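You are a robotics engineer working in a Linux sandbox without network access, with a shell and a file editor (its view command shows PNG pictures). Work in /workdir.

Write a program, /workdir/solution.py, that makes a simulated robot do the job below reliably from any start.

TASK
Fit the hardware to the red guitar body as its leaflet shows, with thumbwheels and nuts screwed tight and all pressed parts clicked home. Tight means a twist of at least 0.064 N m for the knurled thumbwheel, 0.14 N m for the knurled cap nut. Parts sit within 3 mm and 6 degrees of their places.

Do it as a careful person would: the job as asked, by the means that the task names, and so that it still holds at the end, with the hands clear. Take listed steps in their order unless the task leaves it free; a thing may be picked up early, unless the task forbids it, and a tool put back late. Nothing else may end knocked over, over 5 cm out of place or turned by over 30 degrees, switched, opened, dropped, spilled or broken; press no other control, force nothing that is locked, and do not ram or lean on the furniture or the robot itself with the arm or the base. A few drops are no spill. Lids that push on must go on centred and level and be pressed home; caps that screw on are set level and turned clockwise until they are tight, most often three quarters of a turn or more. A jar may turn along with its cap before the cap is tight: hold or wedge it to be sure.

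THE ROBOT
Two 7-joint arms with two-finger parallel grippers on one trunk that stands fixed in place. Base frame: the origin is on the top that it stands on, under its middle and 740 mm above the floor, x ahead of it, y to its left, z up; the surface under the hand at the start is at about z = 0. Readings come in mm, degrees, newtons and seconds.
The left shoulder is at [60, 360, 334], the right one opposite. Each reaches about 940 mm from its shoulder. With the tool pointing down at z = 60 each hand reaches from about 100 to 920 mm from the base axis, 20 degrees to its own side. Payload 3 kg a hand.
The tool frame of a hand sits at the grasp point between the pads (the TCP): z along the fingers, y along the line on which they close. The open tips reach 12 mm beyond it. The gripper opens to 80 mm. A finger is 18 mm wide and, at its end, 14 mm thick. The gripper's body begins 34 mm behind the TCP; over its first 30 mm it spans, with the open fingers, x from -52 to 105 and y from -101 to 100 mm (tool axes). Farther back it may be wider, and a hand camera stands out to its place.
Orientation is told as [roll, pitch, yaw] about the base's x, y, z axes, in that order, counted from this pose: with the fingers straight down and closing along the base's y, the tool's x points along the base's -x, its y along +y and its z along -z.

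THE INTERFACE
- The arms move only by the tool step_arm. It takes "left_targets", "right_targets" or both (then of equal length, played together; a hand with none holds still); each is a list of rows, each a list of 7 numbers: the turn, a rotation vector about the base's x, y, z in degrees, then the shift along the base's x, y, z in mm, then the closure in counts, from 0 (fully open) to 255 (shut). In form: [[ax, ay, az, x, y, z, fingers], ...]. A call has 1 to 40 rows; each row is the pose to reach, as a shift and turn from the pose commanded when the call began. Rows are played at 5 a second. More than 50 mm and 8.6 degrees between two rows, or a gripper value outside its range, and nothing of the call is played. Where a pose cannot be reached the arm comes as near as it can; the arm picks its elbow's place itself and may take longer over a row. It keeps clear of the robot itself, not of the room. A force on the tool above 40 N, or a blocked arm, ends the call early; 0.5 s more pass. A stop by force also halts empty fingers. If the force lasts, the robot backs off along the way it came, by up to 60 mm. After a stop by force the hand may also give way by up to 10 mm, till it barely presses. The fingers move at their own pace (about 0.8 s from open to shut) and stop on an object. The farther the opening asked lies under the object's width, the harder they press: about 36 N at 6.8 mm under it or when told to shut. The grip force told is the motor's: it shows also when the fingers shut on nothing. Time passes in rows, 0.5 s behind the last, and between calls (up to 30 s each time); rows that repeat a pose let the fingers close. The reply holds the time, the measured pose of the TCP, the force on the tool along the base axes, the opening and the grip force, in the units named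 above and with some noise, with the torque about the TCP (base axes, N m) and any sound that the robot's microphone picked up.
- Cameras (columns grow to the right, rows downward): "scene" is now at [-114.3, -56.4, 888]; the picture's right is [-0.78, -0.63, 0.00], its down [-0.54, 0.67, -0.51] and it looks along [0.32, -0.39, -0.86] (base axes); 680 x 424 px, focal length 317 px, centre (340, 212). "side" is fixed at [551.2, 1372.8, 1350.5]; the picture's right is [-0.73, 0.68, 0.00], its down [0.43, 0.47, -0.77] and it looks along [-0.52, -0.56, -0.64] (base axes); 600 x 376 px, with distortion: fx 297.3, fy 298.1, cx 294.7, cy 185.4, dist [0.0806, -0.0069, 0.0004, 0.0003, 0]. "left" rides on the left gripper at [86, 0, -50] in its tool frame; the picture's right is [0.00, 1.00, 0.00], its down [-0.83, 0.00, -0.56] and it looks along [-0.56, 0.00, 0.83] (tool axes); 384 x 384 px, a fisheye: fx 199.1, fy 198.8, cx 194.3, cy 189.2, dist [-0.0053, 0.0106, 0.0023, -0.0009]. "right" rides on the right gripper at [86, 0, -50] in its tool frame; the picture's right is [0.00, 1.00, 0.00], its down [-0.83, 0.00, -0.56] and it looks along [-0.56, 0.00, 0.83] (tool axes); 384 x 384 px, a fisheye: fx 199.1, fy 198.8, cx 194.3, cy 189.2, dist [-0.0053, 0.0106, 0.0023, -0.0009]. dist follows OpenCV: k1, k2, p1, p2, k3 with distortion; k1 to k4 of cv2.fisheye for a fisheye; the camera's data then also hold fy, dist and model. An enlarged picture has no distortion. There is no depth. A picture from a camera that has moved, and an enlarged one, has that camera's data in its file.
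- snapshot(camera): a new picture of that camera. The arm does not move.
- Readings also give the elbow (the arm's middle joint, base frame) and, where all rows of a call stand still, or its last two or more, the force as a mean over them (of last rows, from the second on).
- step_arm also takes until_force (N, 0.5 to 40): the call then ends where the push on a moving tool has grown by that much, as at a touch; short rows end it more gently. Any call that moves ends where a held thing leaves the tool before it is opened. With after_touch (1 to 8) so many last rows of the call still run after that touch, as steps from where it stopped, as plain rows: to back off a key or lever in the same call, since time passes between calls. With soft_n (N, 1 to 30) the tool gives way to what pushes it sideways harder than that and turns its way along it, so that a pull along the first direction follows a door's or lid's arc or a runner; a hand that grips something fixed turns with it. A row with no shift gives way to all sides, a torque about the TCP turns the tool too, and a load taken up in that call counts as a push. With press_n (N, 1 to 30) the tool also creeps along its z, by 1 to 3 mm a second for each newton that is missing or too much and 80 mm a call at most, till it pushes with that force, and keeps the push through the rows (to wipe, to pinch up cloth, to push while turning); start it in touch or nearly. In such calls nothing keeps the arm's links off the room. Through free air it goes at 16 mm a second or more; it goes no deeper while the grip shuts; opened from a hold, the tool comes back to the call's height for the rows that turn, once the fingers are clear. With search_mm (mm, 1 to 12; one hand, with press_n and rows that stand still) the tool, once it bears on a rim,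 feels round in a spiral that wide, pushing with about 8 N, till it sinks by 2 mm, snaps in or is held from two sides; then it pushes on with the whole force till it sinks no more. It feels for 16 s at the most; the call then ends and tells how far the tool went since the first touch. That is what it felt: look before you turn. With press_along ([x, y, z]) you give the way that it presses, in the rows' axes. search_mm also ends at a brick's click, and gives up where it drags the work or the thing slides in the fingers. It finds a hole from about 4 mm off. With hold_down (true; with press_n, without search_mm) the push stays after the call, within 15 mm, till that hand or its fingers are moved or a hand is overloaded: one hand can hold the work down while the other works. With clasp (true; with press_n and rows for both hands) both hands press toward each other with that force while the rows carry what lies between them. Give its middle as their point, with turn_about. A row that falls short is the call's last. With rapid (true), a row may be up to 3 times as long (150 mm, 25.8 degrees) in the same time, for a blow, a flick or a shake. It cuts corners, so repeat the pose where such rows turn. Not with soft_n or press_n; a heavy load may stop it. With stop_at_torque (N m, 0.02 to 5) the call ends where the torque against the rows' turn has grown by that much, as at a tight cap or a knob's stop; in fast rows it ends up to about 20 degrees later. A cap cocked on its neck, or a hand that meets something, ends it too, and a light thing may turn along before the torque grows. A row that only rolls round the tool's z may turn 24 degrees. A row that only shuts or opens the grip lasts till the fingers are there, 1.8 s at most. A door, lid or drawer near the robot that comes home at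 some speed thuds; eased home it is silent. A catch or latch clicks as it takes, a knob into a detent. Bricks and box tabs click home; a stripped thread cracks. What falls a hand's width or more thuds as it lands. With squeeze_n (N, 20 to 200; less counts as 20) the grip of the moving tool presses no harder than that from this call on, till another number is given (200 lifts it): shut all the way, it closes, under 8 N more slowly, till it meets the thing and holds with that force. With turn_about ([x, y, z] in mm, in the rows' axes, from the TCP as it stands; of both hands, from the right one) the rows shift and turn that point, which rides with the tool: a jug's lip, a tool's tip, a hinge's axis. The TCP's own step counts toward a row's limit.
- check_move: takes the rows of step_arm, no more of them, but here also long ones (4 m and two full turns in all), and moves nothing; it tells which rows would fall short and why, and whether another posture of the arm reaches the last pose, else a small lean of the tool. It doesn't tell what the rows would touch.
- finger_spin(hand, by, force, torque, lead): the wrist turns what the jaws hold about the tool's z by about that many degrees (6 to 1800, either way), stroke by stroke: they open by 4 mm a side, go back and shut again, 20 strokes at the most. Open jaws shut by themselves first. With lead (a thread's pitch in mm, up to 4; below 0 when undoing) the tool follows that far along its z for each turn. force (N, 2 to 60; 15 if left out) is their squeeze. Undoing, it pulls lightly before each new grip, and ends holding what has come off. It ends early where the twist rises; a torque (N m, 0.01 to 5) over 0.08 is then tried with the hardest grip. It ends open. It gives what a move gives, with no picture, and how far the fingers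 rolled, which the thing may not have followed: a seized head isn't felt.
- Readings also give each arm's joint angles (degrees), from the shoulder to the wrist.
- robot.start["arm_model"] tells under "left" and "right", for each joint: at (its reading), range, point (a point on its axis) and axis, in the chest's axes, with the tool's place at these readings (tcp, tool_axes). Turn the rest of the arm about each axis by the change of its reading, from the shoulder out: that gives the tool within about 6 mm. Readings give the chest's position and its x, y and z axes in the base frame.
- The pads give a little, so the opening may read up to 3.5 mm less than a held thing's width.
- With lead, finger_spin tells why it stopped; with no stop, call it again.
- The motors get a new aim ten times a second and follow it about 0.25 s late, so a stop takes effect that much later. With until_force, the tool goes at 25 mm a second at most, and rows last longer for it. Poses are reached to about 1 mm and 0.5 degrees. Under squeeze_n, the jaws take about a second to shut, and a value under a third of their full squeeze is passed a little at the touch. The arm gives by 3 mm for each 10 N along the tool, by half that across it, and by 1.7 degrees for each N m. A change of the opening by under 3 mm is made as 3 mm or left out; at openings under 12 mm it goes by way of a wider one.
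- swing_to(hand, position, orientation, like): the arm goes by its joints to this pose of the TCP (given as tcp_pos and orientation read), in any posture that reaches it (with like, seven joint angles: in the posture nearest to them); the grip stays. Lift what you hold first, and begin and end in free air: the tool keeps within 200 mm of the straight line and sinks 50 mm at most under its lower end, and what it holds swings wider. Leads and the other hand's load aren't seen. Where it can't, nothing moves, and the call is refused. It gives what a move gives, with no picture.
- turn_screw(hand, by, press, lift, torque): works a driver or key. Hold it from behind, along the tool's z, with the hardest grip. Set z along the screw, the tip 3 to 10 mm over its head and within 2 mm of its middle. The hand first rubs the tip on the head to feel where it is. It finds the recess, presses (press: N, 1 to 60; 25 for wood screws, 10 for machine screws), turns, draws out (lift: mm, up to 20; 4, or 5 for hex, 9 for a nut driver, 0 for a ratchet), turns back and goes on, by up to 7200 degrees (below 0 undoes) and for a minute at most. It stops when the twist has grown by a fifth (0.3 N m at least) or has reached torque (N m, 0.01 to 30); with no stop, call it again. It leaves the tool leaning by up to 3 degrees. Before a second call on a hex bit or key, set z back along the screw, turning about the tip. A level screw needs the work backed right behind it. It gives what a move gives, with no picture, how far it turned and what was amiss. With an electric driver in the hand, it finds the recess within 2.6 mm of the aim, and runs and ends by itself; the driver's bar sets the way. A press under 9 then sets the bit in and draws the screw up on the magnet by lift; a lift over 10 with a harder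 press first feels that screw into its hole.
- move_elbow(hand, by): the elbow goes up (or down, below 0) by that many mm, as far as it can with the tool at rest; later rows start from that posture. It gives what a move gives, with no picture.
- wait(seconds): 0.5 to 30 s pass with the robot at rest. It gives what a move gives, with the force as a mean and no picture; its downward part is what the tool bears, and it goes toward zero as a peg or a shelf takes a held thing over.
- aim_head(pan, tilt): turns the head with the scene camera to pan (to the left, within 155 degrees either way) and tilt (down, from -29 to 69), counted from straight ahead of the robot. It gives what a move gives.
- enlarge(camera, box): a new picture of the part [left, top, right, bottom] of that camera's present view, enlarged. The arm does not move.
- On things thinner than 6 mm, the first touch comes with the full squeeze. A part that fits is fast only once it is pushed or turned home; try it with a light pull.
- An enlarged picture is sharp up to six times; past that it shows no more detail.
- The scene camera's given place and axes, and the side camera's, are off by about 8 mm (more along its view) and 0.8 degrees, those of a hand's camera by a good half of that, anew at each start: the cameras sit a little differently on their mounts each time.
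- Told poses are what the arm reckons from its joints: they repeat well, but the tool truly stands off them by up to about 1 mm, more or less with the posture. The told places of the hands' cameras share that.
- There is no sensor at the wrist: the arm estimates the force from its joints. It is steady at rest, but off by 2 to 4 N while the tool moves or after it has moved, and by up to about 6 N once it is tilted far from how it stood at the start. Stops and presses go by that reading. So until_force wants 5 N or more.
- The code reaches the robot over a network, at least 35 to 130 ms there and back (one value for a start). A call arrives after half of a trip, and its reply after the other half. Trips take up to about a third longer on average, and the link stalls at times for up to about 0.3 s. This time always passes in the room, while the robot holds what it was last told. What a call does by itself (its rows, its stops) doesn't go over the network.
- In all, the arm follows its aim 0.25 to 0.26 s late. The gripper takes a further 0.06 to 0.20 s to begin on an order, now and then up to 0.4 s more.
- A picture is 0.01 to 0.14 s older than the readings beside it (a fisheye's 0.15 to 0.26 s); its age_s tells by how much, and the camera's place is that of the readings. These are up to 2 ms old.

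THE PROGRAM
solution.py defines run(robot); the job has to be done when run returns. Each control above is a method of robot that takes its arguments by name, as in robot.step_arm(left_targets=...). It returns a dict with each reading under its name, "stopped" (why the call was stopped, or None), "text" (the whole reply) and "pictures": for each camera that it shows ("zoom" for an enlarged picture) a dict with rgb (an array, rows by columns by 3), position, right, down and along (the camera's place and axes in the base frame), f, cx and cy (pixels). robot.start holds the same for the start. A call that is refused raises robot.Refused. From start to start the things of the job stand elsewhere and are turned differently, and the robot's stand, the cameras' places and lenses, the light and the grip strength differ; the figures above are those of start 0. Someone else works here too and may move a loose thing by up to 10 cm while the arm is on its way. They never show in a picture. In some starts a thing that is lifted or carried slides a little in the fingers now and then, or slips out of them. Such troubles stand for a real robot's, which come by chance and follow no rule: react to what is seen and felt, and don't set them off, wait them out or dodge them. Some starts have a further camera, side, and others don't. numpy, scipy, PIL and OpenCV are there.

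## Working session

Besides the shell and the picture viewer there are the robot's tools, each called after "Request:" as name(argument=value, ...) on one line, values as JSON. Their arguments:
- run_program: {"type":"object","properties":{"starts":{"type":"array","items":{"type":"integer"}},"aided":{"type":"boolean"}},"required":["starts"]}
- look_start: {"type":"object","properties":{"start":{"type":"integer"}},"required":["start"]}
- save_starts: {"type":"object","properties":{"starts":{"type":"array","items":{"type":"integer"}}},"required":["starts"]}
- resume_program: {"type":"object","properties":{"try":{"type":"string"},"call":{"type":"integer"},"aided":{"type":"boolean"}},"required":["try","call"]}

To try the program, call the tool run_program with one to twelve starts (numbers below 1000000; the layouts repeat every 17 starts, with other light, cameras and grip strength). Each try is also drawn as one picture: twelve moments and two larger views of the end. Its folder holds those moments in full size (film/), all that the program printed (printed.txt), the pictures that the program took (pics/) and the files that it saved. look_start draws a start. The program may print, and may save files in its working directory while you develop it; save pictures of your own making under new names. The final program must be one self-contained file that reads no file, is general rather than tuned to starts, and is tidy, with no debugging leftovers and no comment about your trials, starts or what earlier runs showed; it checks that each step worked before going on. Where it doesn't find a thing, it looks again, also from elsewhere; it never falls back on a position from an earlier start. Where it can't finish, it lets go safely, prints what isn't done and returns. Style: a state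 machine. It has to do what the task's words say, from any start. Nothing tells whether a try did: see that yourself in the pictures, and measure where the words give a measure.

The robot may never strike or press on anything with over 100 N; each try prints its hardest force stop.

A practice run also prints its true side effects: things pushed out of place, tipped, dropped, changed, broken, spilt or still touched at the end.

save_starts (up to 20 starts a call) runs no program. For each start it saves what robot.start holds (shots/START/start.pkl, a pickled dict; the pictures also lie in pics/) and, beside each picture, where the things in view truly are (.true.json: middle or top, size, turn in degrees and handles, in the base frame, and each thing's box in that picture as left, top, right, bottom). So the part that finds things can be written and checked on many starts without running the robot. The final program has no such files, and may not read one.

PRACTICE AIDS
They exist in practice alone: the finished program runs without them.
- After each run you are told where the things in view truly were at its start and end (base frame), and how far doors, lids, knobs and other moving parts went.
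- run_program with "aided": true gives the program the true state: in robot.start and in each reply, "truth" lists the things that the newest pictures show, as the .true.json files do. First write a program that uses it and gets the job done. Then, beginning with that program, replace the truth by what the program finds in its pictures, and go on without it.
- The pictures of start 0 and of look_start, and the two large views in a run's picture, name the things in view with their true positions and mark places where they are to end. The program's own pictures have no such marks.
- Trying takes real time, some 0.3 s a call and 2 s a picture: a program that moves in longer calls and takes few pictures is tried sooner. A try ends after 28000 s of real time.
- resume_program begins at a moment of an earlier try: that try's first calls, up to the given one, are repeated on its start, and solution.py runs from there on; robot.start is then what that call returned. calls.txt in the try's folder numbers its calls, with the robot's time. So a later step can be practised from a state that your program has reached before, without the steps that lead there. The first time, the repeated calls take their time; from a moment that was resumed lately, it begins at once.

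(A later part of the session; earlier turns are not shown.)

```bash
cd /workdir && cat src/25_parts.py src/30_room.py
```

```text
# ---------------------------------------------------------------------------------- the kit

# The guitar's frame lies on its top, in the middle of the bridge pickup's cavity, with y toward the neck.
GUITAR_TOP = 50.0
OFF_THE_BENCH = 26.0    # what stands higher is on the guitar
CAVITY_FLOORS = (38, 38, 33, 29)
GUITAR_OUTLINE = np.array([
    (-114, -154), (-85, -166), (-43, -177), (-24, -178), (20, -178), (51, -175), (74, -168), (108, -154), (127, -138),
    (142, -117), (150, -91), (151, -72), (148, -53), (138, -23), (113, 22), (108, 40), (105, 57), (107, 80), (115, 103),
    (121, 132), (123, 149), (122, 167), (109, 200), (98, 214), (81, 222), (68, 216), (62, 205), (56, 179), (50, 170),
    (42, 165), (34, 179), (25, 184), (0, 187), (-25, 184), (-35, 178), (-43, 152), (-50, 148), (-60, 149), (-75, 168),
    (-85, 177), (-97, 179), (-116, 159), (-120, 140), (-121, 114), (-119, 96), (-111, 65), (-111, 46), (-119, 13),
    (-144, -35), (-151, -65), (-152, -83), (-149, -101), (-141, -123), (-131, -138)], float)
GUITAR_CAVITIES = [patch(0, 0, 71.4, 39.4, 0), patch(0, 88, 71.4, 39.4, 0), patch(-78, 78, 27.9, 49.9, 0),
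                   patch(-92, -66, 26.9, 141.6, 0), disc(88, 147, 17.4, 0), disc(-42, -142.8, 14.3, 0)]
GUITAR_FIXTURES = Shape(
    [block for x in (-1, 1) for block in (disc(37 * x, -44, 11, 0, 3.2), disc(37 * x, -44, 4, 3.2, 21),
                                          disc(41 * x, -90, 6, 0, 23.3), disc(41 * x, 0, 3, 0, 5.6),
                                          disc(41 * x, 88, 3, 0, 5.6), disc(-92, -66 + 78.5 * x, 3, 0, 3.5))]
    + [block for x, y in ((-65.7, 120), (-64.9, 39)) for block in (disc(x, y, 13, 0, 5), disc(x, y, 3.5, 5, 10))]
    + [disc(x, y, 22, -50, -21) for x, y in ((-122.5, 55), (116, 66), (1.5, -189.5), (0, 198.5))])
GUARD_OUTLINE = (
    (51.3, 17.9), (48.9, 22.1), (45.3, 25.1), (41.2, 26.9), (34.9, 27.8), (26.5, 27.1), (3.5, 23.5), (-22.1, 21.9),
    (-29.3, 20.8), (-35.7, 18.7), (-40.9, 15.2), (-44.5, 10.9), (-47.3, 6.2), (-49.8, 0.6), (-51.9, -6.2),
    (-53.4, -12.8), (-53.3, -17.5), (-51.6, -21.1), (-47.9, -23.6), (-40.4, -25.3), (-30, -25.9), (3.7, -25.3),
    (33.2, -27.7), (42, -27.2), (47.8, -25.2), (52.2, -20.1), (54.3, -12.8), (54.7, -5.1), (54.4, 3.2), (53, 12.7))
POTS = (-57, -19, 19, 57)
SADDLES = np.arange(-2.5, 3)


@dataclass
class Grip:
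    """Two faces of a part that the pads can take, `width` apart; on a round part their `length` is 0.

    To fit the part, the fingertips go to the height `tips`, up to `near` mm from the faces' middle.
    A grip without that height serves only to move the part. About a `pivot` grip the part can be turned over.
    """
    width: float
    length: float
    foot: float
    top: float
    tips: float = None
    near: float = 0.0
    frame: np.ndarray = field(default_factory=pose)
    pivot: bool = False

    @cached_property
    def face(self):
        """Points midway between the two faces."""
        return np.array([(x, 0, z) for x in np.linspace(-0.5, 0.5, 1 + int(self.length / 3)) * self.length
                         for z in np.linspace(self.foot, self.top, 5)])

    def tipped(self, lie):
        """The grip as it offers itself on a part that lies in the pose `lie`."""
        frame = lie @ self.frame
        along = unit(np.cross(frame[:3, 1], UP))
        frame[:3, 0], frame[:3, 2] = along, np.cross(along, frame[:3, 1])
        frame[:3, 3] = carry(lie @ self.frame, self.face.mean(0))
        face = carry(inverse(frame) @ lie @ self.frame, self.face)
        top = face[:, 2].max()
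        grip = Grip(self.width, np.ptp(face[:, 0]), min(-top, top - 9), top, frame=frame, pivot=self.pivot)
        grip.face = face
        return grip


# Colours as they differ from the mat's, on the scale of View.tones: lightness, red over green, green over blue.
STEEL, BLACK, GOLD, CREAM = (0.5, 0.21, -0.05), (-0.4, 0.16, -0.08), (0.1, 0.38, 0.56), (0.5, 0.23, 0.02)
WHITE, NAVY, ORANGE, GLARE = (0.7, 0.2, -0.12), (-0.2, 0.02, -0.28), (-0.1, 0.63, 0.84), (0.6, 0.15, 0.1)


@dataclass(eq=False)
class Kind:
    """A kind of part. It looks the same after each turn by `symmetry` degrees; 0 stands for a round part.

    It is laid out at the height `rest`. A fingertip can drag it by its `crown`.
    After a fall it may lie turned about its x axis by one of its `rolls`, and show its `hidden` marks and its `dome`.
    """
    name: str
    colour: tuple
    shape: Shape
    symmetry: int
    grips: list
    rest: float = 0.0
    crown: Block = None
    rolls: tuple = ()
    hidden: list = field(default_factory=list)
    dome: list = None

    def __post_init__(self):
        self.upright, self.lie = self, pose()

    @cached_property
    def forms(self):
        """The kind itself, and the other ways in which it can lie on a level floor."""
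        return [self, *(Tipped(self, pose(roll=roll)) for roll in self.rolls)]

    def turns(self, step=10):
        return range(0, 360, self.symmetry or step)

    @property
    def height(self):
        return max(block.top for block in self.shape.blocks + self.shape.marks)

    @property
    def body(self):
        return max(self.shape.blocks, key=lambda block: block.length * block.width)

    @cached_property
    def probes(self):
        """Points on the part that have its colour."""
        rim, normals = self.body.outline()
        return at_height(rim - min(2.2, self.body.width / 12) * normals, self.body.top)

    @cached_property
    def rim(self):
        return self.body.outline(1)

    @property
    def radius(self):
        return max(self.body.length, self.body.width) / 2

    def skin(self, spacing, levels=2):
        """Points round the part's body, at several heights."""
        return np.vstack([at_height(self.body.outline(spacing)[0], z) for z in np.linspace(0, self.height, levels)])

    def distance(self, points):
        """Room to the side of the part or, counted threefold, above it."""
        return np.maximum(self.body.distance(points), 3 * (points[..., 2] - self.height))

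    @cached_property
    def main_edges(self):
        """The edges that mark the part from high above, and that lie at about one height."""
        points, tangents = self.shape.edges(1e4 * UP)
        main = (np.abs(points[:, 2] - self.body.top - 1.5) < 3) | (self is not self.upright)
        return points[main], tangents[main]


class Tipped(Kind):
    """A kind of part as it lies when it is turned by `tip`, in a frame that is level again."""

    def __init__(self, kind, tip):
        marks = kind.shape.marks + kind.hidden
        shape = DomedShape(kind.body, kind.dome, marks) if kind.dome else Shape(kind.shape.blocks, marks)
        low, high = (bound(carry(tip, shape.corners), 0) for bound in (np.min, np.max))
        lie, over = pose(*-(low + high)[:2] / 2, -low[2]) @ tip, lean(tip) > 175
        box = Block(0, 0, *(high - low)[:2], min(kind.body.corner if over else 2, *(high - low)[:2] / 2), 0, (high - low)[2])
        grips = [grip if kind.symmetry else replace(grip, frame=pose(yaw=90)) for grip in kind.grips
                 if grip.pivot or grip.length or lean(tip) < 30]
        super().__init__(kind.name, kind.colour, TippedShape(box, shape, lie), kind.symmetry if over else 360,
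                         [grip.tipped(lie) for grip in grips if abs((lie @ grip.frame)[2, 1]) < 0.45])
        self.upright, self.lie = kind, lie
        rim, body = kind.body.outline()[0], kind.body
        spots = carry(lie, np.r_[kind.probes, at_height(kind.probes[:, :2], body.foot), at_height(rim, (body.foot + body.top) / 2)])
        self.probes = spots[~self.shape.hides(spots, 1e4 * UP)]


def form_of(kind, T):
    """The form in which a part of a kind lies when it has the pose T, and that form's level pose."""
    if kind.symmetry:
        yaw, tip = heading(T), pose(yaw=-heading(T)) @ pose(*-T[:3, 3]) @ T
    else:
        yaw, tip = np.degrees(np.arctan2(T[0, 2], -T[1, 2])), pose(roll=lean(T))
    if kind.symmetry == 180 and tip[2, 1] < 0:
        yaw, tip = yaw + 180, pose(yaw=180) @ tip @ pose(yaw=180)
    form = next((form for form in kind.forms if lean(tip @ inverse(form.lie)) < max(3, 90 / kind.radius)), None)
    form, middle = form or Tipped(kind, tip), kind.height / 2 * UP
    return form, pose(*carry(T, middle), yaw=yaw) @ pose(*-carry(form.lie, middle))


def holes(spacing, diameter, z, y=0.0):
    return [disc(side * spacing / 2, y, diameter, z) for side in (-1, 1)]


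def pickup(name, colour):
    poles = [disc(x, y, 4.6, 20.6) for x in (-25, 25) for y in (-9, 9)]
    return Kind(name, colour, Shape([Block(0, 0, 70, 38, 2, 0, 19.6)], poles), 180,
                [Grip(38, 66, 0, 19.6, 13.5, 10), Grip(70, 34, 0, 19.6, frame=pose(yaw=90), pivot=True)],
                crown=patch(0, 0, 68, 36, 19.6), rolls=(90, 180))


TAILPIECE = Kind("tailpiece", GOLD, Shape([Block(0, 0, 102, 19.2, 9.6, 0, 13)], holes(82, 6.5, 13)), 180,
                 [Grip(19, 82, 0, 13, 2, 12), Grip(13, 70, -9.6, 9.6, frame=pose(z=6.5, roll=90))],
                 crown=patch(0, 0, 94, 17, 13), rolls=(90,), hidden=holes(82, 6.5, 0))
THUMBWHEEL = Kind("thumbwheel", STEEL, Shape([disc(0, 0, 21, 0, 7)], [disc(0, 0, 5.4, 7)]), 0,
                  [Grip(21, 0, 0, 7, 1.5, pivot=True)], rolls=(90,), hidden=[disc(0, 0, 5.4, 0)])
BRIDGE = Kind("bridge", STEEL, Shape(
    [Block(0, 0, 88.4, 15.2, 7.6, 0, 11)] + [Block(10.4 * k, -0.7 * k, 8.5, 4, 0, 14.4, 14.5) for k in SADDLES],
    holes(74, 4.7, 11) + [patch(10.4 * k, 0, 9.2, 11.5, 11) for k in SADDLES]), 180,
    [Grip(15, 73, 0, 11, 2, 9), Grip(14.5, 50, -3.5, 3.5, frame=pose(z=7.2, roll=90))],
    crown=patch(0, 0, 82, 13, 11), rolls=(90, 180), hidden=holes(74, 4.7, 0))
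CAP_NUT = Kind("cap nut", GOLD, Shape([disc(0, 0, 17.4, 0, 13.4)]), 0, [Grip(17.5, 0, 0, 13, 3, pivot=True)],
               crown=disc(0, 0, 10, 15.2), rolls=(90, 180), hidden=[disc(0, 0, 6.3, 0)], dome=[disc(0, 0, 14.2, 15.2)])
BATTERY = Kind("battery", NAVY, Shape([Block(-1.75, 0, 45, 26, 2, 0, 16.6)], [patch(13.35, 0, 10.8, 22.6, 17)]), 360,
               [Grip(26.5, 42, 0, 17, 11, 6), Grip(48.5, 25, 0, 17, frame=pose(yaw=90), pivot=True)],
               crown=patch(-2, 0, 43, 24, 17), rolls=(90, -90, 180))
BLACK_PICKUP, GOLD_PICKUP = pickup("black pickup", BLACK), pickup("gold pickup", GOLD)
PICKGUARD = Kind("pickguard", WHITE,
                 Shape([Plate(0, 0, 106, 50, 15, 0, 3, np.array(GUARD_OUTLINE))], holes(81, 4.3, 3, -13)), 360,
                 [Grip(48, 6, -3, 3, -2.5, frame=pose(-16, -1.7, yaw=2), pivot=True)],
                 rest=14, rolls=(180,), hidden=holes(81, 4.3, 0, -13))
RING = Kind("pickup ring", CREAM,
            Shape([Block(0, 0, 92, 48, 3, 0, 7)], holes(82, 3.7, 7) + [patch(0, 0, 71.5, 39.4, 7)]), 180,
            [Grip(4.3, 20, 0, 7, 3, frame=pose(y=side * 21.85)) for side in (1, -1)], rest=14)
SWITCH = Kind("toggle switch", CREAM,
              Shape([disc(0, 0, 16, 0, 14), disc(0, 0, 32, 14, 16), disc(0, 0, 15, 16, 25), disc(0, 0, 4, 25, 36)]), 0,
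              [Grip(15.5, 0, 16, 25, 17), Grip(4, 0, 25, 36), Grip(32, 0, 14, 16, pivot=True)], rolls=(60, 125))
JACK = Kind("output jack", GOLD,
            Shape([disc(0, 0, 13, 0, 14), disc(0, 0, 30, 14, 16), disc(0, 0, 15.7, 16, 25.2)], [disc(0, 0, 5.6, 25.2)]), 0,
            [Grip(16, 0, 16, 25.2, 17), Grip(30, 0, 14, 16, pivot=True)], rolls=(59, 128, 180))
PANEL = Kind("control panel", STEEL, Shape(
    [Block(0, 0, 170.6, 34.4, 17.2, 12, 14.2)] + [block for x in POTS for block in (
        disc(x, 0, 23, 0, 12), disc(x, 0, 11.5, 14.2, 16.7), disc(x, 0, 5.3, 16.7, 29.5))], holes(157, 3.4, 14.2)), 180,
    [Grip(43.3, 0, 16.7, 29.5, 17.5, frame=pose(yaw=90)), Grip(34, 90, 4, 14.2)], rolls=(65, 133))
SWITCH_CAP = Kind("switch cap", ORANGE, Shape([disc(0, 0, 10.7, 0, 12.5)], [disc(0, 0, 5, 18)]), 0,
                  [Grip(10.7, 0, 0, 12.5, 4, pivot=True)], rest=22, rolls=(90,), hidden=[disc(0, 0, 4.4, 0)],
                  dome=[disc(0, 0, 9, 15.5), disc(0, 0, 5.4, 18)])
KNOB = Kind("knob", BLACK, Shape([disc(0, 0, 19.6, 0, 14)], [disc(0, 0, 12.2, 18.2)]), 0, [Grip(20, 0, 0, 15, 4, pivot=True)],
            crown=disc(0, 0, 12.2, 18.2), rolls=(90, 180), hidden=[disc(0, 0, 6, 0)],
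            dome=[disc(0, 0, 18, 16.3), disc(0, 0, 14, 17.6)])


@dataclass(eq=False)
class Part:
    """A part that has been seen, with its pose in the base frame. It is `sighted` once it was seen from close above."""
    kind: Kind
    pose: np.ndarray
    score: float = 0.0
    sighted: bool = False
    fitted: bool = False
    tries: int = 0


@dataclass(eq=False)
class Seat:
    """A part's place in the guitar's frame, and how the part goes in.

    Counted from the seated height, the part meets its posts or its hole at `entry` and first rests at `catch`.
    It is screwed down to `torque`, or it snaps home under the fingertips at `press`: their x, y, yaw and opening.
    """
    step: int
    kind: Kind
    pose: np.ndarray
    entry: float
    catch: float = 0.0
    torque: float = 0.0
    press: tuple = None
    done: bool = False


def leaflet():
    """The seats in the order of the leaflet's steps."""
    middle = (0, 0, 0, 0)
    return [Seat(2, TAILPIECE, pose(0, -90), 23.3),
            *(Seat(2, THUMBWHEEL, pose(x, -44, 3.2), 17.8, 3.3, torque=0.09) for x in (37, -37)),
            Seat(3, BRIDGE, pose(0, -44, 10.2), 10.8),
            *(Seat(3, CAP_NUT, pose(x, -90, 13), 10.3, 6.4, torque=0.19) for x in (41, -41)),
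            Seat(4, BATTERY, pose(-78, 78, -15.6, yaw=-90), 15.6, 5.3),
            Seat(4, BLACK_PICKUP, pose(0, 0, -11), 11),
            Seat(4, GOLD_PICKUP, pose(0, 88, -11), 11),
            Seat(5, PICKGUARD, pose(-78.3, 79.4, 5, yaw=90.55), 5, 1.8, press=(0, -13, 90, 44)),
            Seat(5, RING, pose(0, 0), 8.6, 5.8, press=(0, 0, 90, 74)),
            Seat(5, RING, pose(0, 88), 8.6, 5.8, press=(0, 0, 90, 74)),
            Seat(6, SWITCH, pose(88, 147, -14), 14, 1.5, press=middle),
            Seat(6, JACK, pose(-42, -142.8, -14), 14, 1.5, press=middle),
            Seat(6, PANEL, pose(-92, -66, -12, yaw=90), 12, 1.2, press=(0, 0, 90, 30)),
            Seat(7, SWITCH_CAP, pose(88, 147, 11), 12, 2, press=middle),
            *(Seat(7, KNOB, pose(-92, -66 + y, 4.7), 12.8, 1.6, press=middle) for y in POTS)]


# ---------------------------------------------------------------------------------- the room

class Room:
    """The workstation round the guitar: its walls, its two leaflets and all that lies on the bench."""

    BENCH_EDGE, WALL_AHEAD, WALL_RIGHT = -435, 369, -454   # in the guitar's frame
    LEAFLETS = ((165.5, -189, 233, 56.5, 345), (79, 499, 1050, 0, 320))   # front, from y, to y, foot, top

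    def __init__(self):
        self.guitar = None
        self.parts = []
        self.clutter = []
        self.arm_feet = []
        self.decoys = []         # sightings that turned out to be something else
        self.tried = []          # where a part lay, and the tool pose that was tried on it there

    @property
    def loose(self):
        return [part for part in self.parts if not part.fitted]

    @property
    def guitar_outline(self):
        return carry(self.guitar, at_height(GUITAR_OUTLINE, 0))

    def distance(self, points, graze=0.0):
        """Distance from the walls, the leaflets on their stands and the robot's camera mast.

        The leaflets' card needs less of a margin than the rest, by `graze`.
        """
        d = np.hypot(points[..., 0] + 15, points[..., 1]) - 65
        if self.guitar is None:
            return d
        x, y, z = np.moveaxis(carry(inverse(self.guitar), points) + (0, 0, GUITAR_TOP), -1, 0)
        d = np.minimum(d, np.minimum(self.WALL_AHEAD - x, y - self.WALL_RIGHT))
        for front, first, last, foot, top in self.LEAFLETS:
            before, beside = (front - x) * 0.866 + (z - foot) * 0.5, np.maximum(first - y, y - last)
            sheet = np.maximum(np.maximum(before, np.maximum(foot - z, z - top)), beside + np.clip(-before - 12, 0, 60))
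            stand = np.maximum(np.maximum(front - x - 0.5, beside - 9.5), 3 * (z - foot))
            d = np.minimum(d, np.minimum(sheet + graze, stand))
        return d

    def from_feet(self, points):
        """Distance from the space round the arms' feet that the robot keeps its hands out of."""
        x, y = (points[..., axis, None] - np.array(self.arm_feet)[:, axis] for axis in (0, 1))
        return np.maximum(np.hypot(x, y) - 104.5, x - 100.5).min(-1)

    def trespass(self, tool):
        """By how much the hand's body reaches into that space."""
        return max(0, -self.from_feet(carry(tool, hand_skin()[1])).min())

    def is_free(self, grid, floor, foot_radius=75):
        """Which cells of a plan lie where a part can stand at that height: on the guitar's top, or off it."""
        outline = self.guitar_outline[:, 1::-1] - grid[0, 0, 1::-1]
        cell = grid[1, 0, 0] - grid[0, 0, 0]
        guitar = cv2.fillPoly(np.zeros(grid.shape[:2], np.uint8), [np.round(outline / cell).astype(np.int32)], 1)
        local = carry(inverse(self.guitar), grid)
        free = (guitar == (floor > OFF_THE_BENCH)) & (self.distance(grid) > 0) & (local[..., 0] > self.BENCH_EDGE)
        for x, y in self.arm_feet:
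            free &= np.hypot(grid[..., 0] - x, grid[..., 1] - y) > foot_radius
        for peg in GUITAR_FIXTURES.blocks[-4:]:
            free &= peg.distance(local) > 3
        return free

    def solids(self, without=None):
        """The upper outlines of all that is known on the bench, in the order in which they cover one another."""
        outlines = []
        for outline in self.clutter:
            bears = without and without.pose[2, 3] > 3 and encloses(outline, without.pose)
            outlines.append(np.minimum(outline, (np.inf, np.inf, without.pose[2, 3])) if bears else outline)
        for shape, T in [(GUITAR_FIXTURES, self.guitar)] + [(p.kind.shape, p.pose) for p in self.parts if p is not without]:
            outlines += [carry(T, at_height(rim, block.top)) for block, rim, _ in shape.outlines]
        outlines.sort(key=lambda outline: outline[:, 2].max())
        lower = sum(outline[:, 2].max() < GUITAR_TOP for outline in outlines)
        cavities = [carry(self.guitar, at_height(cavity.outline()[0], floor - GUITAR_TOP))
                    for cavity, floor in zip(GUITAR_CAVITIES, CAVITY_FLOORS)]
        return outlines[:lower] + [self.guitar_outline] + cavities + outlines[lower:]


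class Relief:
    """The heights round a place on the bench, and how far a hand keeps from them."""

    SIZE = 660

    def __init__(self, room, centre, without=None, cell=0.6):
        self.room, self.cell, self.corner = room, cell, centre[:2] - self.SIZE * cell / 2
        heights = np.zeros((self.SIZE, self.SIZE), np.float32)
        for solid in room.solids(without):
            cv2.fillPoly(heights, [np.round((solid[:, 1::-1] - self.corner[::-1]) / self.cell).astype(np.int32)],
                         np.ceil(2 * solid[:, 2].max() - 0.1) / 2)
        self.levels = []
        for level in np.unique(heights[heights > 0]):
            solid = (heights >= level).astype(np.uint8)
            outside, inside = (cv2.distanceTransform(mask, cv2.DIST_L2, 5) for mask in (1 - solid, solid))
            self.levels.append((level, ((outside - inside) * self.cell).ravel()))

    def distance(self, points, floor=True):
        """Room to the side; room above counts threefold, since heights are known better."""
        cells = np.clip(np.round((points[..., :2] - self.corner) / self.cell).astype(int), 0, self.SIZE - 1)
        cells = cells[..., 0] * self.SIZE + cells[..., 1]
        d = np.minimum(self.room.distance(points, graze=4), 8 * points[..., 2] - 3 if floor else np.inf)
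        d = np.minimum(d, self.room.from_feet(points) + 20)
        for level, sideways in self.levels:
            d = np.minimum(d, np.maximum(sideways[cells], 3 * (points[..., 2] - level)))
        return d

    def finger_clearance(self, tools, gaps):
        """How far the fingers keep from everything, for each of a stack of tool poses and their openings."""
        finger = hand_skin()[0] + np.multiply.outer(gaps, (0, 0.5, 0))[..., None, :]
        return np.minimum(*(self.distance(carry(tools, finger * (1, side, 1))).min(1) for side in (1, -1)))

    def clearance(self, tools, gaps, part=None, load=()):
        """The same for the whole hand and its load. Of a part that it is to take, only the fingers may come near."""
        body = carry(tools, hand_skin()[1])
        free = np.minimum(self.distance(body), 4 * self.room.from_feet(body))
        if part:
            free = np.minimum(free, part.kind.distance(carry(inverse(part.pose), body)))
        if len(load):
            free = np.c_[free, self.distance(carry(tools, load)) - 1]
        return np.minimum(free.min(1), self.finger_clearance(tools, gaps))
```

```bash
cd /workdir && cat src/40_view.py src/45_search.py
```

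```text
# ---------------------------------------------------------------------------------- seeing

CAMERA = np.array([[0, -0.8269, -0.5623, 86.2], [1, 0, 0, 0], [0, -0.5623, 0.8269, -50.85], [0, 0, 0, 1]])


class View:
    """An undistorted picture of a hand camera. `error` holds that camera's mounting error and tilt."""

    def __init__(self, picture, error, gap):
        self.rgb, self.f = picture["rgb"], picture["f"]
        self.centre = np.array([picture["cx"], picture["cy"]])
        self.told = np.eye(4)
        self.told[:3] = np.transpose([picture[key] for key in ("right", "down", "along", "position")])
        self.told[:3, :3] = Rotation.from_matrix(self.told[:3, :3]).as_matrix()
        self.correct(error)
        self.open = np.ones(self.rgb.shape[:2], np.uint8)
        for low, high in hand_boxes(gap)[np.r_[:2, -6:0]]:
            skin = carry(self.tool, box_skin(low - 0.7, high + 0.7, 30))
            ahead = skin[(skin - self.eye) @ self.camera[:3, 2] > 5]
            cv2.fillConvexPoly(self.open, cv2.convexHull(np.round(self.project(ahead)).astype(np.int32)), 0)
        self.open[:3] = self.open[-3:] = self.open[:, :3] = self.open[:, -3:] = 0

    def correct(self, error):
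        level = self.told.copy()
        level[:3, :3] = twist((0, 0, 0, *error[6:]))[:3, :3] @ level[:3, :3]
        self.camera, self.tool = level @ twist(error[:6]), level @ inverse(CAMERA)
        self.eye = self.camera[:3, 3]

    def project(self, points):
        local = (points - self.eye) @ self.camera[:3, :3]
        return self.f * local[..., :2] / np.maximum(local[..., 2:], 1e-3) + self.centre

    def shows(self, points):
        """Whether points lie in the picture, and not behind the camera's own hand."""
        return self.sample(self.open, points)[..., 0] > 0

    def without(self, outline):
        """The view without what lies behind an outline."""
        view = copy.copy(self)
        view.open = cv2.fillPoly(self.open.copy(), [np.round(self.project(outline).clip(-1e4, 1e4)).astype(np.int32)], 0)
        return view

    def shrunk(self, factor):
        """The view with fewer pixels, in which edges are wider."""
        view = copy.copy(self)
        view.f, view.centre = self.f / factor, (self.centre + 0.5) / factor - 0.5
        tones, view.open = (cv2.resize(image, None, fx=1 / factor, fy=1 / factor, interpolation=cv2.INTER_AREA)
                            for image in (self.tones, self.open))
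        view.grain = edge_field(cv2.GaussianBlur(tones, (0, 0), 1.0), 2.5)
        return view

    def scale(self, point):
        """Pixels for each mm at a point."""
        return self.f / np.linalg.norm(point - self.eye)

    @cached_property
    def tones(self):
        """The picture on a scale on which equal contrasts are equal steps, in light and in shadow."""
        return cv2.GaussianBlur(np.log(self.rgb.astype(np.float32) + 12), (0, 0), 1.0)

    @cached_property
    def grain(self):
        return edge_field(self.tones, 2.5)

    @cached_property
    def tints(self):
        """The picture's colours as they differ from those of the green mat near by."""
        tints = self.tones @ np.float32([[1 / 3, 1, 0], [1 / 3, -1, 1], [1 / 3, 0, -1]])
        mat = np.float32((tints[..., 1:2] < -0.025) & (tints[..., 2:] > 0.05)) * self.open[..., None]
        small = cv2.resize(np.dstack([tints * mat, mat]), None, fx=0.125, fy=0.125, interpolation=cv2.INTER_AREA)
        near = cv2.GaussianBlur(small, (0, 0), 3 * self.f / self.eye[2]) + 0.01 * small.mean((0, 1)) + 1e-9
        return tints - cv2.resize(near[..., :3] / near[..., 3:], self.open.shape[::-1])

    def slide(self, point, z):
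        """Moves a point along its line of sight to the height z."""
        return self.eye + (point - self.eye) * (z - self.eye[2]) / (point[2] - self.eye[2])

    def sample(self, image, points):
        return pick(image, self.project(points))

    def find_edges(self, image, points, tangents, reach, rising=False):
        """Searches across model edges for the image's edges: their pixels, normals and strengths."""
        pixels = self.project(points)
        along = unit(self.project(points + 0.1 * tangents) - pixels)
        across = np.c_[-along[:, 1], along[:, 0]]
        reach = max(2.5, reach * self.scale(points.mean(0)))
        steps = np.arange(-np.ceil(reach) - 1, np.ceil(reach) + 1.1, 0.5)
        lines = pixels[:, None] + steps[:, None] * across[:, None]
        profile = sum(pick(image, lines + side * along[:, None]) for side in (-1.5, 0, 1.5)) / 3
        slope, steps = profile[:, 4:] - profile[:, :-4], steps[2:-2]
        slope = slope[..., 0] if rising else np.linalg.norm(slope, axis=2)
        peaks = (slope[:, 1:-1] >= slope[:, :-2]) & (slope[:, 1:-1] > slope[:, 2:])
        best = 1 + np.argmax(peaks * slope[:, 1:-1] * np.exp(-0.5 * (steps[1:-1] / reach) ** 2), 1)
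        before, peak, after = (slope[np.arange(len(best)), best + k] for k in (-1, 0, 1))
        shift = steps[best] + np.clip(0.25 * (before - after) / np.minimum(before - 2 * peak + after, -1e-6), -0.5, 0.5)
        return pixels + shift[:, None] * across, across, peak * peaks.any(1) * self.shows(points)


def pick(image, pixels):
    """The image's values at these pixels, with the channels last."""
    grid = np.clip(pixels, -10, 5000).astype(np.float32).reshape(len(pixels), -1, 2)
    values = cv2.remap(image, grid[..., 0], grid[..., 1], cv2.INTER_LINEAR, borderMode=cv2.BORDER_REPLICATE)
    return values.reshape(*pixels.shape[:-1], -1)


def edge_field(tones, blur):
    """Two channels that hold each edge's direction as a doubled angle, with a length of about 1 on a clear edge."""
    gx, gy = (cv2.Sobel(tones, cv2.CV_32F, *order, scale=1 / 8) for order in ((1, 0), (0, 1)))
    xx, yy, xy = dot(gx, gx), dot(gy, gy), dot(gx, gy)
    energy = 0.5 * (xx + yy) + cv2.GaussianBlur(xx + yy, (0, 0), blur) * 0.7 + 0.0004
    return np.dstack([xx - yy, 2 * xy]) / energy[..., None]


def ground_grid(centre, half, cell, z):
    """A rectangle of level points round a centre; rows run along x, columns along y."""
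    axes = [middle + np.arange(-reach, reach + cell / 2, cell) for middle, reach in zip(centre, np.broadcast_to(half, 2))]
    return np.stack(np.meshgrid(*axes, [z], indexing="ij"), -1)[:, :, 0]


def redness(rgb):
    """A channel in which the lacquer stands out, whatever white glare lies on it."""
    return cv2.GaussianBlur(rgb.astype(np.float32) @ np.float32([1, -2, 1]), (0, 0), 1.0)


def spot_guitar(view):
    """The guitar's rough pose from its red top with the cavities in it, or None."""
    grid = ground_grid(view.slide(view.eye + view.camera[:3, 2], GUITAR_TOP), 520, 2, GUITAR_TOP)
    red = view.sample(redness(view.rgb) / (view.rgb.mean(2, dtype=np.float32) + 10), grid)[..., 0]
    red = (np.clip(red * 4, -1, 1) * view.shows(grid)).astype(np.float32)
    patch = ground_grid((0, 0), 240, 2, 0)
    best, found = 0.55, None
    for yaw in range(-20, 21, 2):
        body = np.zeros(patch.shape[:2], np.uint8)
        corners = carry(pose(yaw=yaw), at_height(GUITAR_OUTLINE, 0))[:, 1::-1]
        cv2.fillPoly(body, [np.round(corners / 2 + 120).astype(np.int32)], 1)
        local = carry(pose(yaw=-yaw), patch)
        top = body * np.all([cavity.distance(local) > 0 for cavity in GUITAR_CAVITIES], 0)
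        template = ((2.0 * top - 1) * cv2.dilate(body, np.ones((15, 15)))).astype(np.float32)
        match = cv2.filter2D(red, -1, template, borderType=cv2.BORDER_CONSTANT) / np.abs(template).sum()
        if match.max() > best:
            best, found = match.max(), pose(*grid[np.unravel_index(match.argmax(), match.shape)], yaw=yaw)
    return found


def fit_guitar(views, cavities, guitar, error, guitar_known=False):
    """Fits a camera's error, and the guitar's pose unless it is known, to the rims of the cavities."""
    points, normals = (np.vstack(part) for part in zip(*(cavity.outline(3) for cavity in cavities)))
    points, tangents = at_height(points, 0), at_height(normals[:, ::-1] * (-1, 1), 0)
    images = [redness(view.rgb) for view in views]
    spread = np.r_[[8] * 3, [1] * 3, 0.05, 0.05, 0.01, [0.01 if guitar_known else 100] * 3]

    def placed(values):
        for view in views:
            view.correct(values[:9])
        return guitar @ pose(*values[9:11], yaw=values[11])

    def misses(values):
        rim = carry(placed(values), points)
        return np.concatenate([dot(view.project(rim) - pixels, across)[strength > 6]
                               for view, (pixels, across, strength) in zip(views, seen)] + [values / spread])

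    values = np.r_[error, 0, 0, 0]
    for reach in (10, 8, 5, 3, 1.5, 0.8, 0.8):
        T = placed(values)
        seen = [view.find_edges(image, carry(T, points), tangents @ T[:3, :3].T, reach, rising=True)
                for view, image in zip(views, images)]
        result = least_squares(misses, values, loss="cauchy", f_scale=max(0.5, reach / 2))
        values = result.x
    shown = sum(view.shows(carry(T, points)).sum() for view in views)
    return placed(values), values[:9], (np.abs(result.fun[:-12]) < 1).sum() / max(shown, 100)


def edge_match(view, poses, points, tangents):
    """For a stack of poses: how well a picture follows a shape's edge at each point, and how much of it shows there."""
    placed = carry(poses, points)
    pixels = view.project(placed)
    step = view.project(carry(poses, points + 0.1 * tangents)) - pixels
    along = unit(step)
    doubled = np.stack([along[..., 1] ** 2 - along[..., 0] ** 2, -2 * along[..., 0] * along[..., 1]], -1)
    length = 10 * dot(step, along) / view.scale(poses[0, :3, 3])
    return dot(pick(view.grain, pixels), doubled), pick(view.open, pixels)[..., 0] * length


def agreement(view, shape, T):
    """How well the edges of a shape that should show are there: about 1 if all are clear."""
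    (match,), (length,) = edge_match(view, T[None], *shape.edges(carry(inverse(T), view.eye)))
    return match[length > 0].sum() / max((length > 0).sum(), 0.3 * len(match))


def evidence(views, shape, poses):
    """For each of a stack of like poses, the length of the edges that the pictures bear out, less those that they lack."""
    middle, total = inverse(poses[len(poses) // 2]), 0
    for view in views:
        edges = shape.edges(carry(middle, view.eye))
        matches = (edge_match(view, poses[k:k + 200], *edges) for k in range(0, len(poses), 200))
        total += np.concatenate([dot(match - 0.25, length) for match, length in matches])
    return total


def offsets(**ranges):
    """A stack of small poses: a grid over the named coordinates."""
    return np.array([pose(**dict(zip(ranges, values))) for values in itertools.product(*ranges.values())])


@cache
def surroundings(turning):
    """The poses that a thing may have come to by a small mishap."""
    steps = np.arange(-14, 14.1)
    return offsets(x=steps, y=steps, yaw=np.arange(-10, 10.1, 2) if turning else [0])


def best_pose(views, shape, poses):
    return poses[np.argmax(evidence(views, shape, poses))]


def fit_shape(views, shape, start, frame, spread, reaches=(1.2, 0.7, 0.4)):
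    """Refines a shape's pose on the pictures' edges. `spread` is the expected shift and turn in the axes of `frame`."""
    spread, values = np.maximum(spread, 1e-3), np.zeros(6)

    def placed(values):
        return frame @ twist(values) @ inverse(frame) @ start

    def misses(values):
        T = placed(values)
        off = np.concatenate([dot(view.project(carry(T, points)) - pixels, across) / view.scale(T[:3, 3]) * weight
                              for view, points, pixels, across, weight in seen])
        return np.r_[np.sign(off) * reach / 2 * np.sqrt(np.log1p((2 * off / reach) ** 2)), 0.8 * values / spread]

    for reach in reaches:
        T, seen = placed(values), []
        for view in views:
            points, tangents = shape.edges(carry(inverse(T), view.eye))
            pixels, across, strength = view.find_edges(view.tones, carry(T, points), tangents @ T[:3, :3].T, reach)
            seen.append((view, points, pixels, across, np.sqrt(np.clip(strength / 0.25 - 0.15, 0, 1))))
        values = least_squares(misses, values, x_scale=spread, max_nfev=12).x
    return placed(values)


# ---------------------------------------------------------------------------------- finding parts

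# Plain shapes match more easily by chance; glare dulls the edges of the gold pickup.
LEAST_SCORE = {TAILPIECE: 0.7, THUMBWHEEL: 0.7, CAP_NUT: 0.62, PICKGUARD: 0.8, RING: 0.65, GOLD_PICKUP: 0.37}


def least_score(kind):
    return LEAST_SCORE.get(kind, 0.45)


def colour_miss(tints, colour):
    """How far tints are from a colour; 1 is as far as the light usually takes it. Glare bleaches gold."""
    miss = np.linalg.norm((tints - np.float32(colour)) / np.float32((0.45, 0.1, 0.15)), axis=-1)
    return np.minimum(miss, 1.2 + 0.4 * colour_miss(tints, GLARE)) if colour is GOLD else miss


def draw_plan(views, grid):
    """The bench from above, in two channels of edges and three of tints. Steep views count most."""
    total, cell = np.zeros((*grid.shape[:2], 6), np.float32), grid[1, 0, 0] - grid[0, 0, 0]
    for view in views:
        cells = 8 * np.argwhere(view.shows(grid[::8, ::8]))
        if len(cells):
            window = tuple(slice(max(low - 8, 0), high + 9) for low, high in zip(cells.min(0), cells.max(0)))
            pixels, blur = view.project(grid[window]), max(0.1, 0.5 * cell * view.f / view.eye[2] - 0.6)
            share = pick(cv2.erode(view.open, np.ones((3, 3))), pixels) * unit(view.eye - grid[window])[..., 2:] ** 8
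            edges = edge_field(pick(cv2.GaussianBlur(view.tones, (0, 0), blur), pixels), 1.5)
            total[window] += share * np.dstack([edges, pick(view.tints, pixels), np.ones_like(share)])
    return total[..., :5] / (total[..., 5:] + 0.01)


def plan_cell(kind):
    return 1.5 if not kind.upright.symmetry else 2 if kind.body.width < 20 else 3


@cache
def stencils(kind, cell):
    """For each turn of a part, the directions of its main edges and the places of its colour in a plan."""
    points, tangents = kind.main_edges
    half, made = int(np.hypot(kind.body.length, kind.body.width) / 2 / cell) + 4, []
    for yaw in np.arange(0, kind.symmetry or 1, 70 * cell / kind.radius):
        edge, inner = (np.round(carry(pose(yaw=yaw), spots) / cell).astype(int) + half for spots in (points, kind.probes))
        x, y, _ = carry(pose(yaw=yaw), tangents).T
        stencil = np.zeros((2 * half + 1, 2 * half + 1, 3), np.float32)
        np.add.at(stencil[..., :2], (edge[:, 0], edge[:, 1]), np.c_[x * x - y * y, -2 * x * y] / len(x))
        np.add.at(stencil[..., 2], (inner[:, 0], inner[:, 1]), 0.5 / len(inner))
        made.append((yaw, stencil))
    return made


def likely_poses(kind, cell, grid, plan, free, count):
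    """The poses, seen from above, at which a plan suits a part best."""
    layers = np.dstack([plan[..., :2], np.exp(-colour_miss(plan[..., 2:], kind.colour) ** 2 / 4)])
    layers = cv2.copyMakeBorder(layers, *[len(stencils(kind, cell)[0][1]) // 2] * 4, cv2.BORDER_CONSTANT)
    best, yaws = np.zeros(free.shape, np.float32), np.zeros(free.shape)
    for yaw, stencil in stencils(kind, cell):
        match = cv2.matchTemplate(layers, stencil, cv2.TM_CCORR) * free
        yaws[match > best], best = yaw, np.maximum(match, best)
    peaks = np.argwhere((best > 0.25) & (best == cv2.dilate(best, np.ones((9, 9)))))
    peaks = sorted(map(tuple, peaks), key=lambda peak: -best[peak])[:count]
    return [pose(*grid[peak][:2], yaw=yaws[peak]) for peak in peaks]


def colour_penalty(views, kind, T):
    """What a part's score loses if it has the wrong colour in every view."""
    misses = []
    for view in views:
        spots = carry(T, kind.probes[~kind.shape.hides(kind.probes, carry(inverse(T), view.eye))])
        if len(spots) > 4 and view.shows(spots).sum() > 4:
            misses.append(colour_miss(np.median(view.sample(view.tints, spots)[view.shows(spots)], 0), kind.colour))
    return 0.2 * max(0, min(misses, default=9) - 0.9) ** 2


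def examine(views, kind, T):
    """Refines a part's pose on the views that show it best, and scores it."""
    worth = [view.shows(carry(T, kind.probes)).mean() * unit(view.eye - T[:3, 3])[2] for view in views]
    views = [views[k] for k in np.argsort(worth)[:-4:-1] if worth[k] > 0.35]
    if colour_penalty(views, kind, T) > 1.5:
        return Part(kind, T)
    steps, floor, stereo = np.arange(-3, 3.1), T[2, 3], len(views) > 1
    perches = np.array([0, THUMBWHEEL.height] if kind in (SWITCH, JACK) and stereo else [0])   # a flange can hide a wheel
    turns = steps[::2] * 30 / kind.radius if kind.symmetry else [0]
    T = best_pose(views, kind.shape, T @ offsets(x=steps, y=steps, z=perches, yaw=turns))
    T = fit_shape(views, kind.shape, T, T, (1.5, 1.5, 0.5 * stereo, 0, 0, 2 * bool(kind.symmetry)), (1.5, 1.5))
    score = np.sort([agreement(view, kind.shape, T) for view in views])[-2:].mean() - colour_penalty(views, kind, T)
    T[2, 3] = min(floor + perches, key=lambda z: abs(z - T[2, 3]))
    return Part(kind, T, score)


def find_parts(views, room, centre, half, wanted, floors=(), leniency=0.0):
    """Sightings in a rectangle of the bench, where such parts are laid out or else at the heights `floors`."""
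    bench_views = [view.without(room.guitar_outline) for view in views]
    plans, found = {}, []
    for kind, count in wanted.items():
        for floor in floors or [kind.rest]:
            showing = views if floor > OFF_THE_BENCH else bench_views
            cell, z = plan_cell(kind), 4 * round((floor + np.median(kind.main_edges[0][:, 2]) + 1) / 4)
            if (cell, z) not in plans:
                grid = ground_grid(centre, half, cell, z)
                plans[cell, z] = grid, draw_plan(showing, grid), room.is_free(grid, floor)
            found += [examine(showing, kind, raised(T, floor))
                      for T in likely_poses(kind, cell, *plans[cell, z], 2 * count + 2)]
    return [part for part in found if part.score > least_score(part.kind) - leniency]


def fit_freely(views, coarse, form, T, random):
    """The pose near T, at any height and tilt, that suits close views best. The first view is from above."""
    middle = T @ pose(z=form.height / 2)
    ray, best = carry(inverse(middle), views[0].eye), np.zeros((1, 6))
    for narrowing, count in ((1, 1201), (0.5, 401), (0.35, 401), (0.2, 401)):
        spread = narrowing * np.array([1.2, 1.2, 6, 12, 12, 2 + 60 / form.radius])
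        values = np.resize(best, (count, 6)) + spread * random.normal(size=(count, 6))
        values[::3, 3:5], values[count // 2] = best[0, 3:5], best[0]
        moves = np.tile(np.eye(4), (count, 1, 1))
        moves[:, :3, :3] = Rotation.from_rotvec(values[:, 3:], degrees=True).as_matrix()
        moves[:, :3, 3] = values[:, :3] * (1, 1, 0) + values[:, 2:3] * unit(ray)
        poses = middle @ moves @ inverse(middle) @ T
        order = np.argsort(-evidence(coarse, form.shape, poses))
        best = values[order[:12]]
    return fit_shape(views, form.shape, poses[order[0]], middle, (2, 2, 2, 5, 5, 5), (2, 1.2, 0.7, 0.7))


def study(views, room, part, random):
    """A sighting that tells how a part lies, from close views: in which form, or how it leans on something."""
    kind, floor = part.kind.upright, part.pose[2, 3]
    views = views if floor > OFF_THE_BENCH else [view.without(room.guitar_outline) for view in views]
    coarse, starts = [view.shrunk(max(1, view.scale(part.pose[:3, 3]) / 0.9)) for view in views], [(part.kind, part.pose)]
    for form in kind.forms:
        grid = ground_grid(part.pose[:2, 3], kind.radius + 35, plan_cell(form), floor + np.median(form.main_edges[0][:, 2]))
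        near = np.linalg.norm(grid[..., :2] - part.pose[:2, 3], axis=-1) < 20
        starts += [(form, raised(T, floor) @ pose(yaw=yaw)) for yaw in (0, 180)[:1 + (form.symmetry == 360)]
                   for T in likely_poses(form, plan_cell(form), grid, draw_plan(views[:1], grid), near, 1)]
    fits = [(form, fit_freely(views, coarse, form, T, random)) for form, T in starts]
    form, T = max(fits, key=lambda fit: evidence(views, fit[0].shape, fit[1][None])[0])
    score = np.sort([agreement(view, form.shape, T) for view in views])[-2:].mean() - colour_penalty(views, form, T)
    form, T = form_of(kind, T @ form.lie)
    T[2, 3] = next((z for z in (0, kind.rest, GUITAR_TOP) if abs(z - T[2, 3]) < 2.5), max(T[2, 3], 0))
    return Part(form, T, score, sighted=True)


def overlap(a, b):
    """Whether two sightings claim the same spot."""
    def inside(a, b):
        return (b.kind.body.distance(carry(inverse(b.pose) @ a.pose, a.kind.probes)) < 0).mean()
    return max(inside(a, b), inside(b, a)) > 0.15


def merit(sighting, known):
    """By how much a sighting of a lost part is better than it needs to be; it loses where other things are known to be."""
    doubts = [0]
    for other in known:
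        below, above = sorted((sighting, other), key=lambda part: part.pose[2, 3])
        rise = above.pose[2, 3] - below.pose[2, 3]
        if other.kind.upright is sighting.kind.upright and apart(other.pose, sighting.pose) < 8 + 0.6 * rise:
            return -np.inf
        doubts.append(0.25 * (overlap(sighting, other) and rise < below.kind.height - 4))
    return sighting.score - least_score(sighting.kind) - max(doubts)


def sift(sightings, wanted, known):
    """The surest sightings that can all be true beside the known parts."""
    parts = []
    for part in sorted(sightings, key=lambda part: -part.score):
        if (sum(other.kind.upright is part.kind.upright for other in parts) < wanted[part.kind.upright]
                and not any(overlap(part, other) for other in parts + known)):
            parts.append(part)
    return parts


def find_clutter(views, room, centre, half):
    """The outlines of what else stands on the bench. A stand ends just under the parts that rest on it."""
    grid = ground_grid(centre, half, 1.5, 12)
    tints = cv2.GaussianBlur(draw_plan([view.without(room.guitar_outline) for view in views], grid)[..., 2:], (0, 0), 1.5)
    free = room.is_free(grid, 0, foot_radius=150) & (room.distance(grid + 60 * UP) > 45) & (grid[..., 0] > 0)
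    for part in room.parts:
        if not part.kind.rest:
            free &= part.kind.body.distance(carry(inverse(part.pose), grid)) > 4
    free = cv2.erode(free.astype(np.uint8), np.ones((7, 7)))
    things = cv2.morphologyEx(free * ((tints[..., 1] > 0.14) | (tints[..., 2] < -0.2)), cv2.MORPH_OPEN, np.ones((13, 13)))
    outlines = []
    for contour in cv2.findContours(things, cv2.RETR_EXTERNAL, cv2.CHAIN_APPROX_SIMPLE)[0]:
        columns, rows = cv2.convexHull(contour)[:, 0].T
        outline = grid[rows, columns, :2]
        rests = [part.kind.rest - 4.5 for part in room.parts if encloses(outline, part.pose)]
        outlines.append(at_height(outline, min(rests, default=30)))
    return outlines
```

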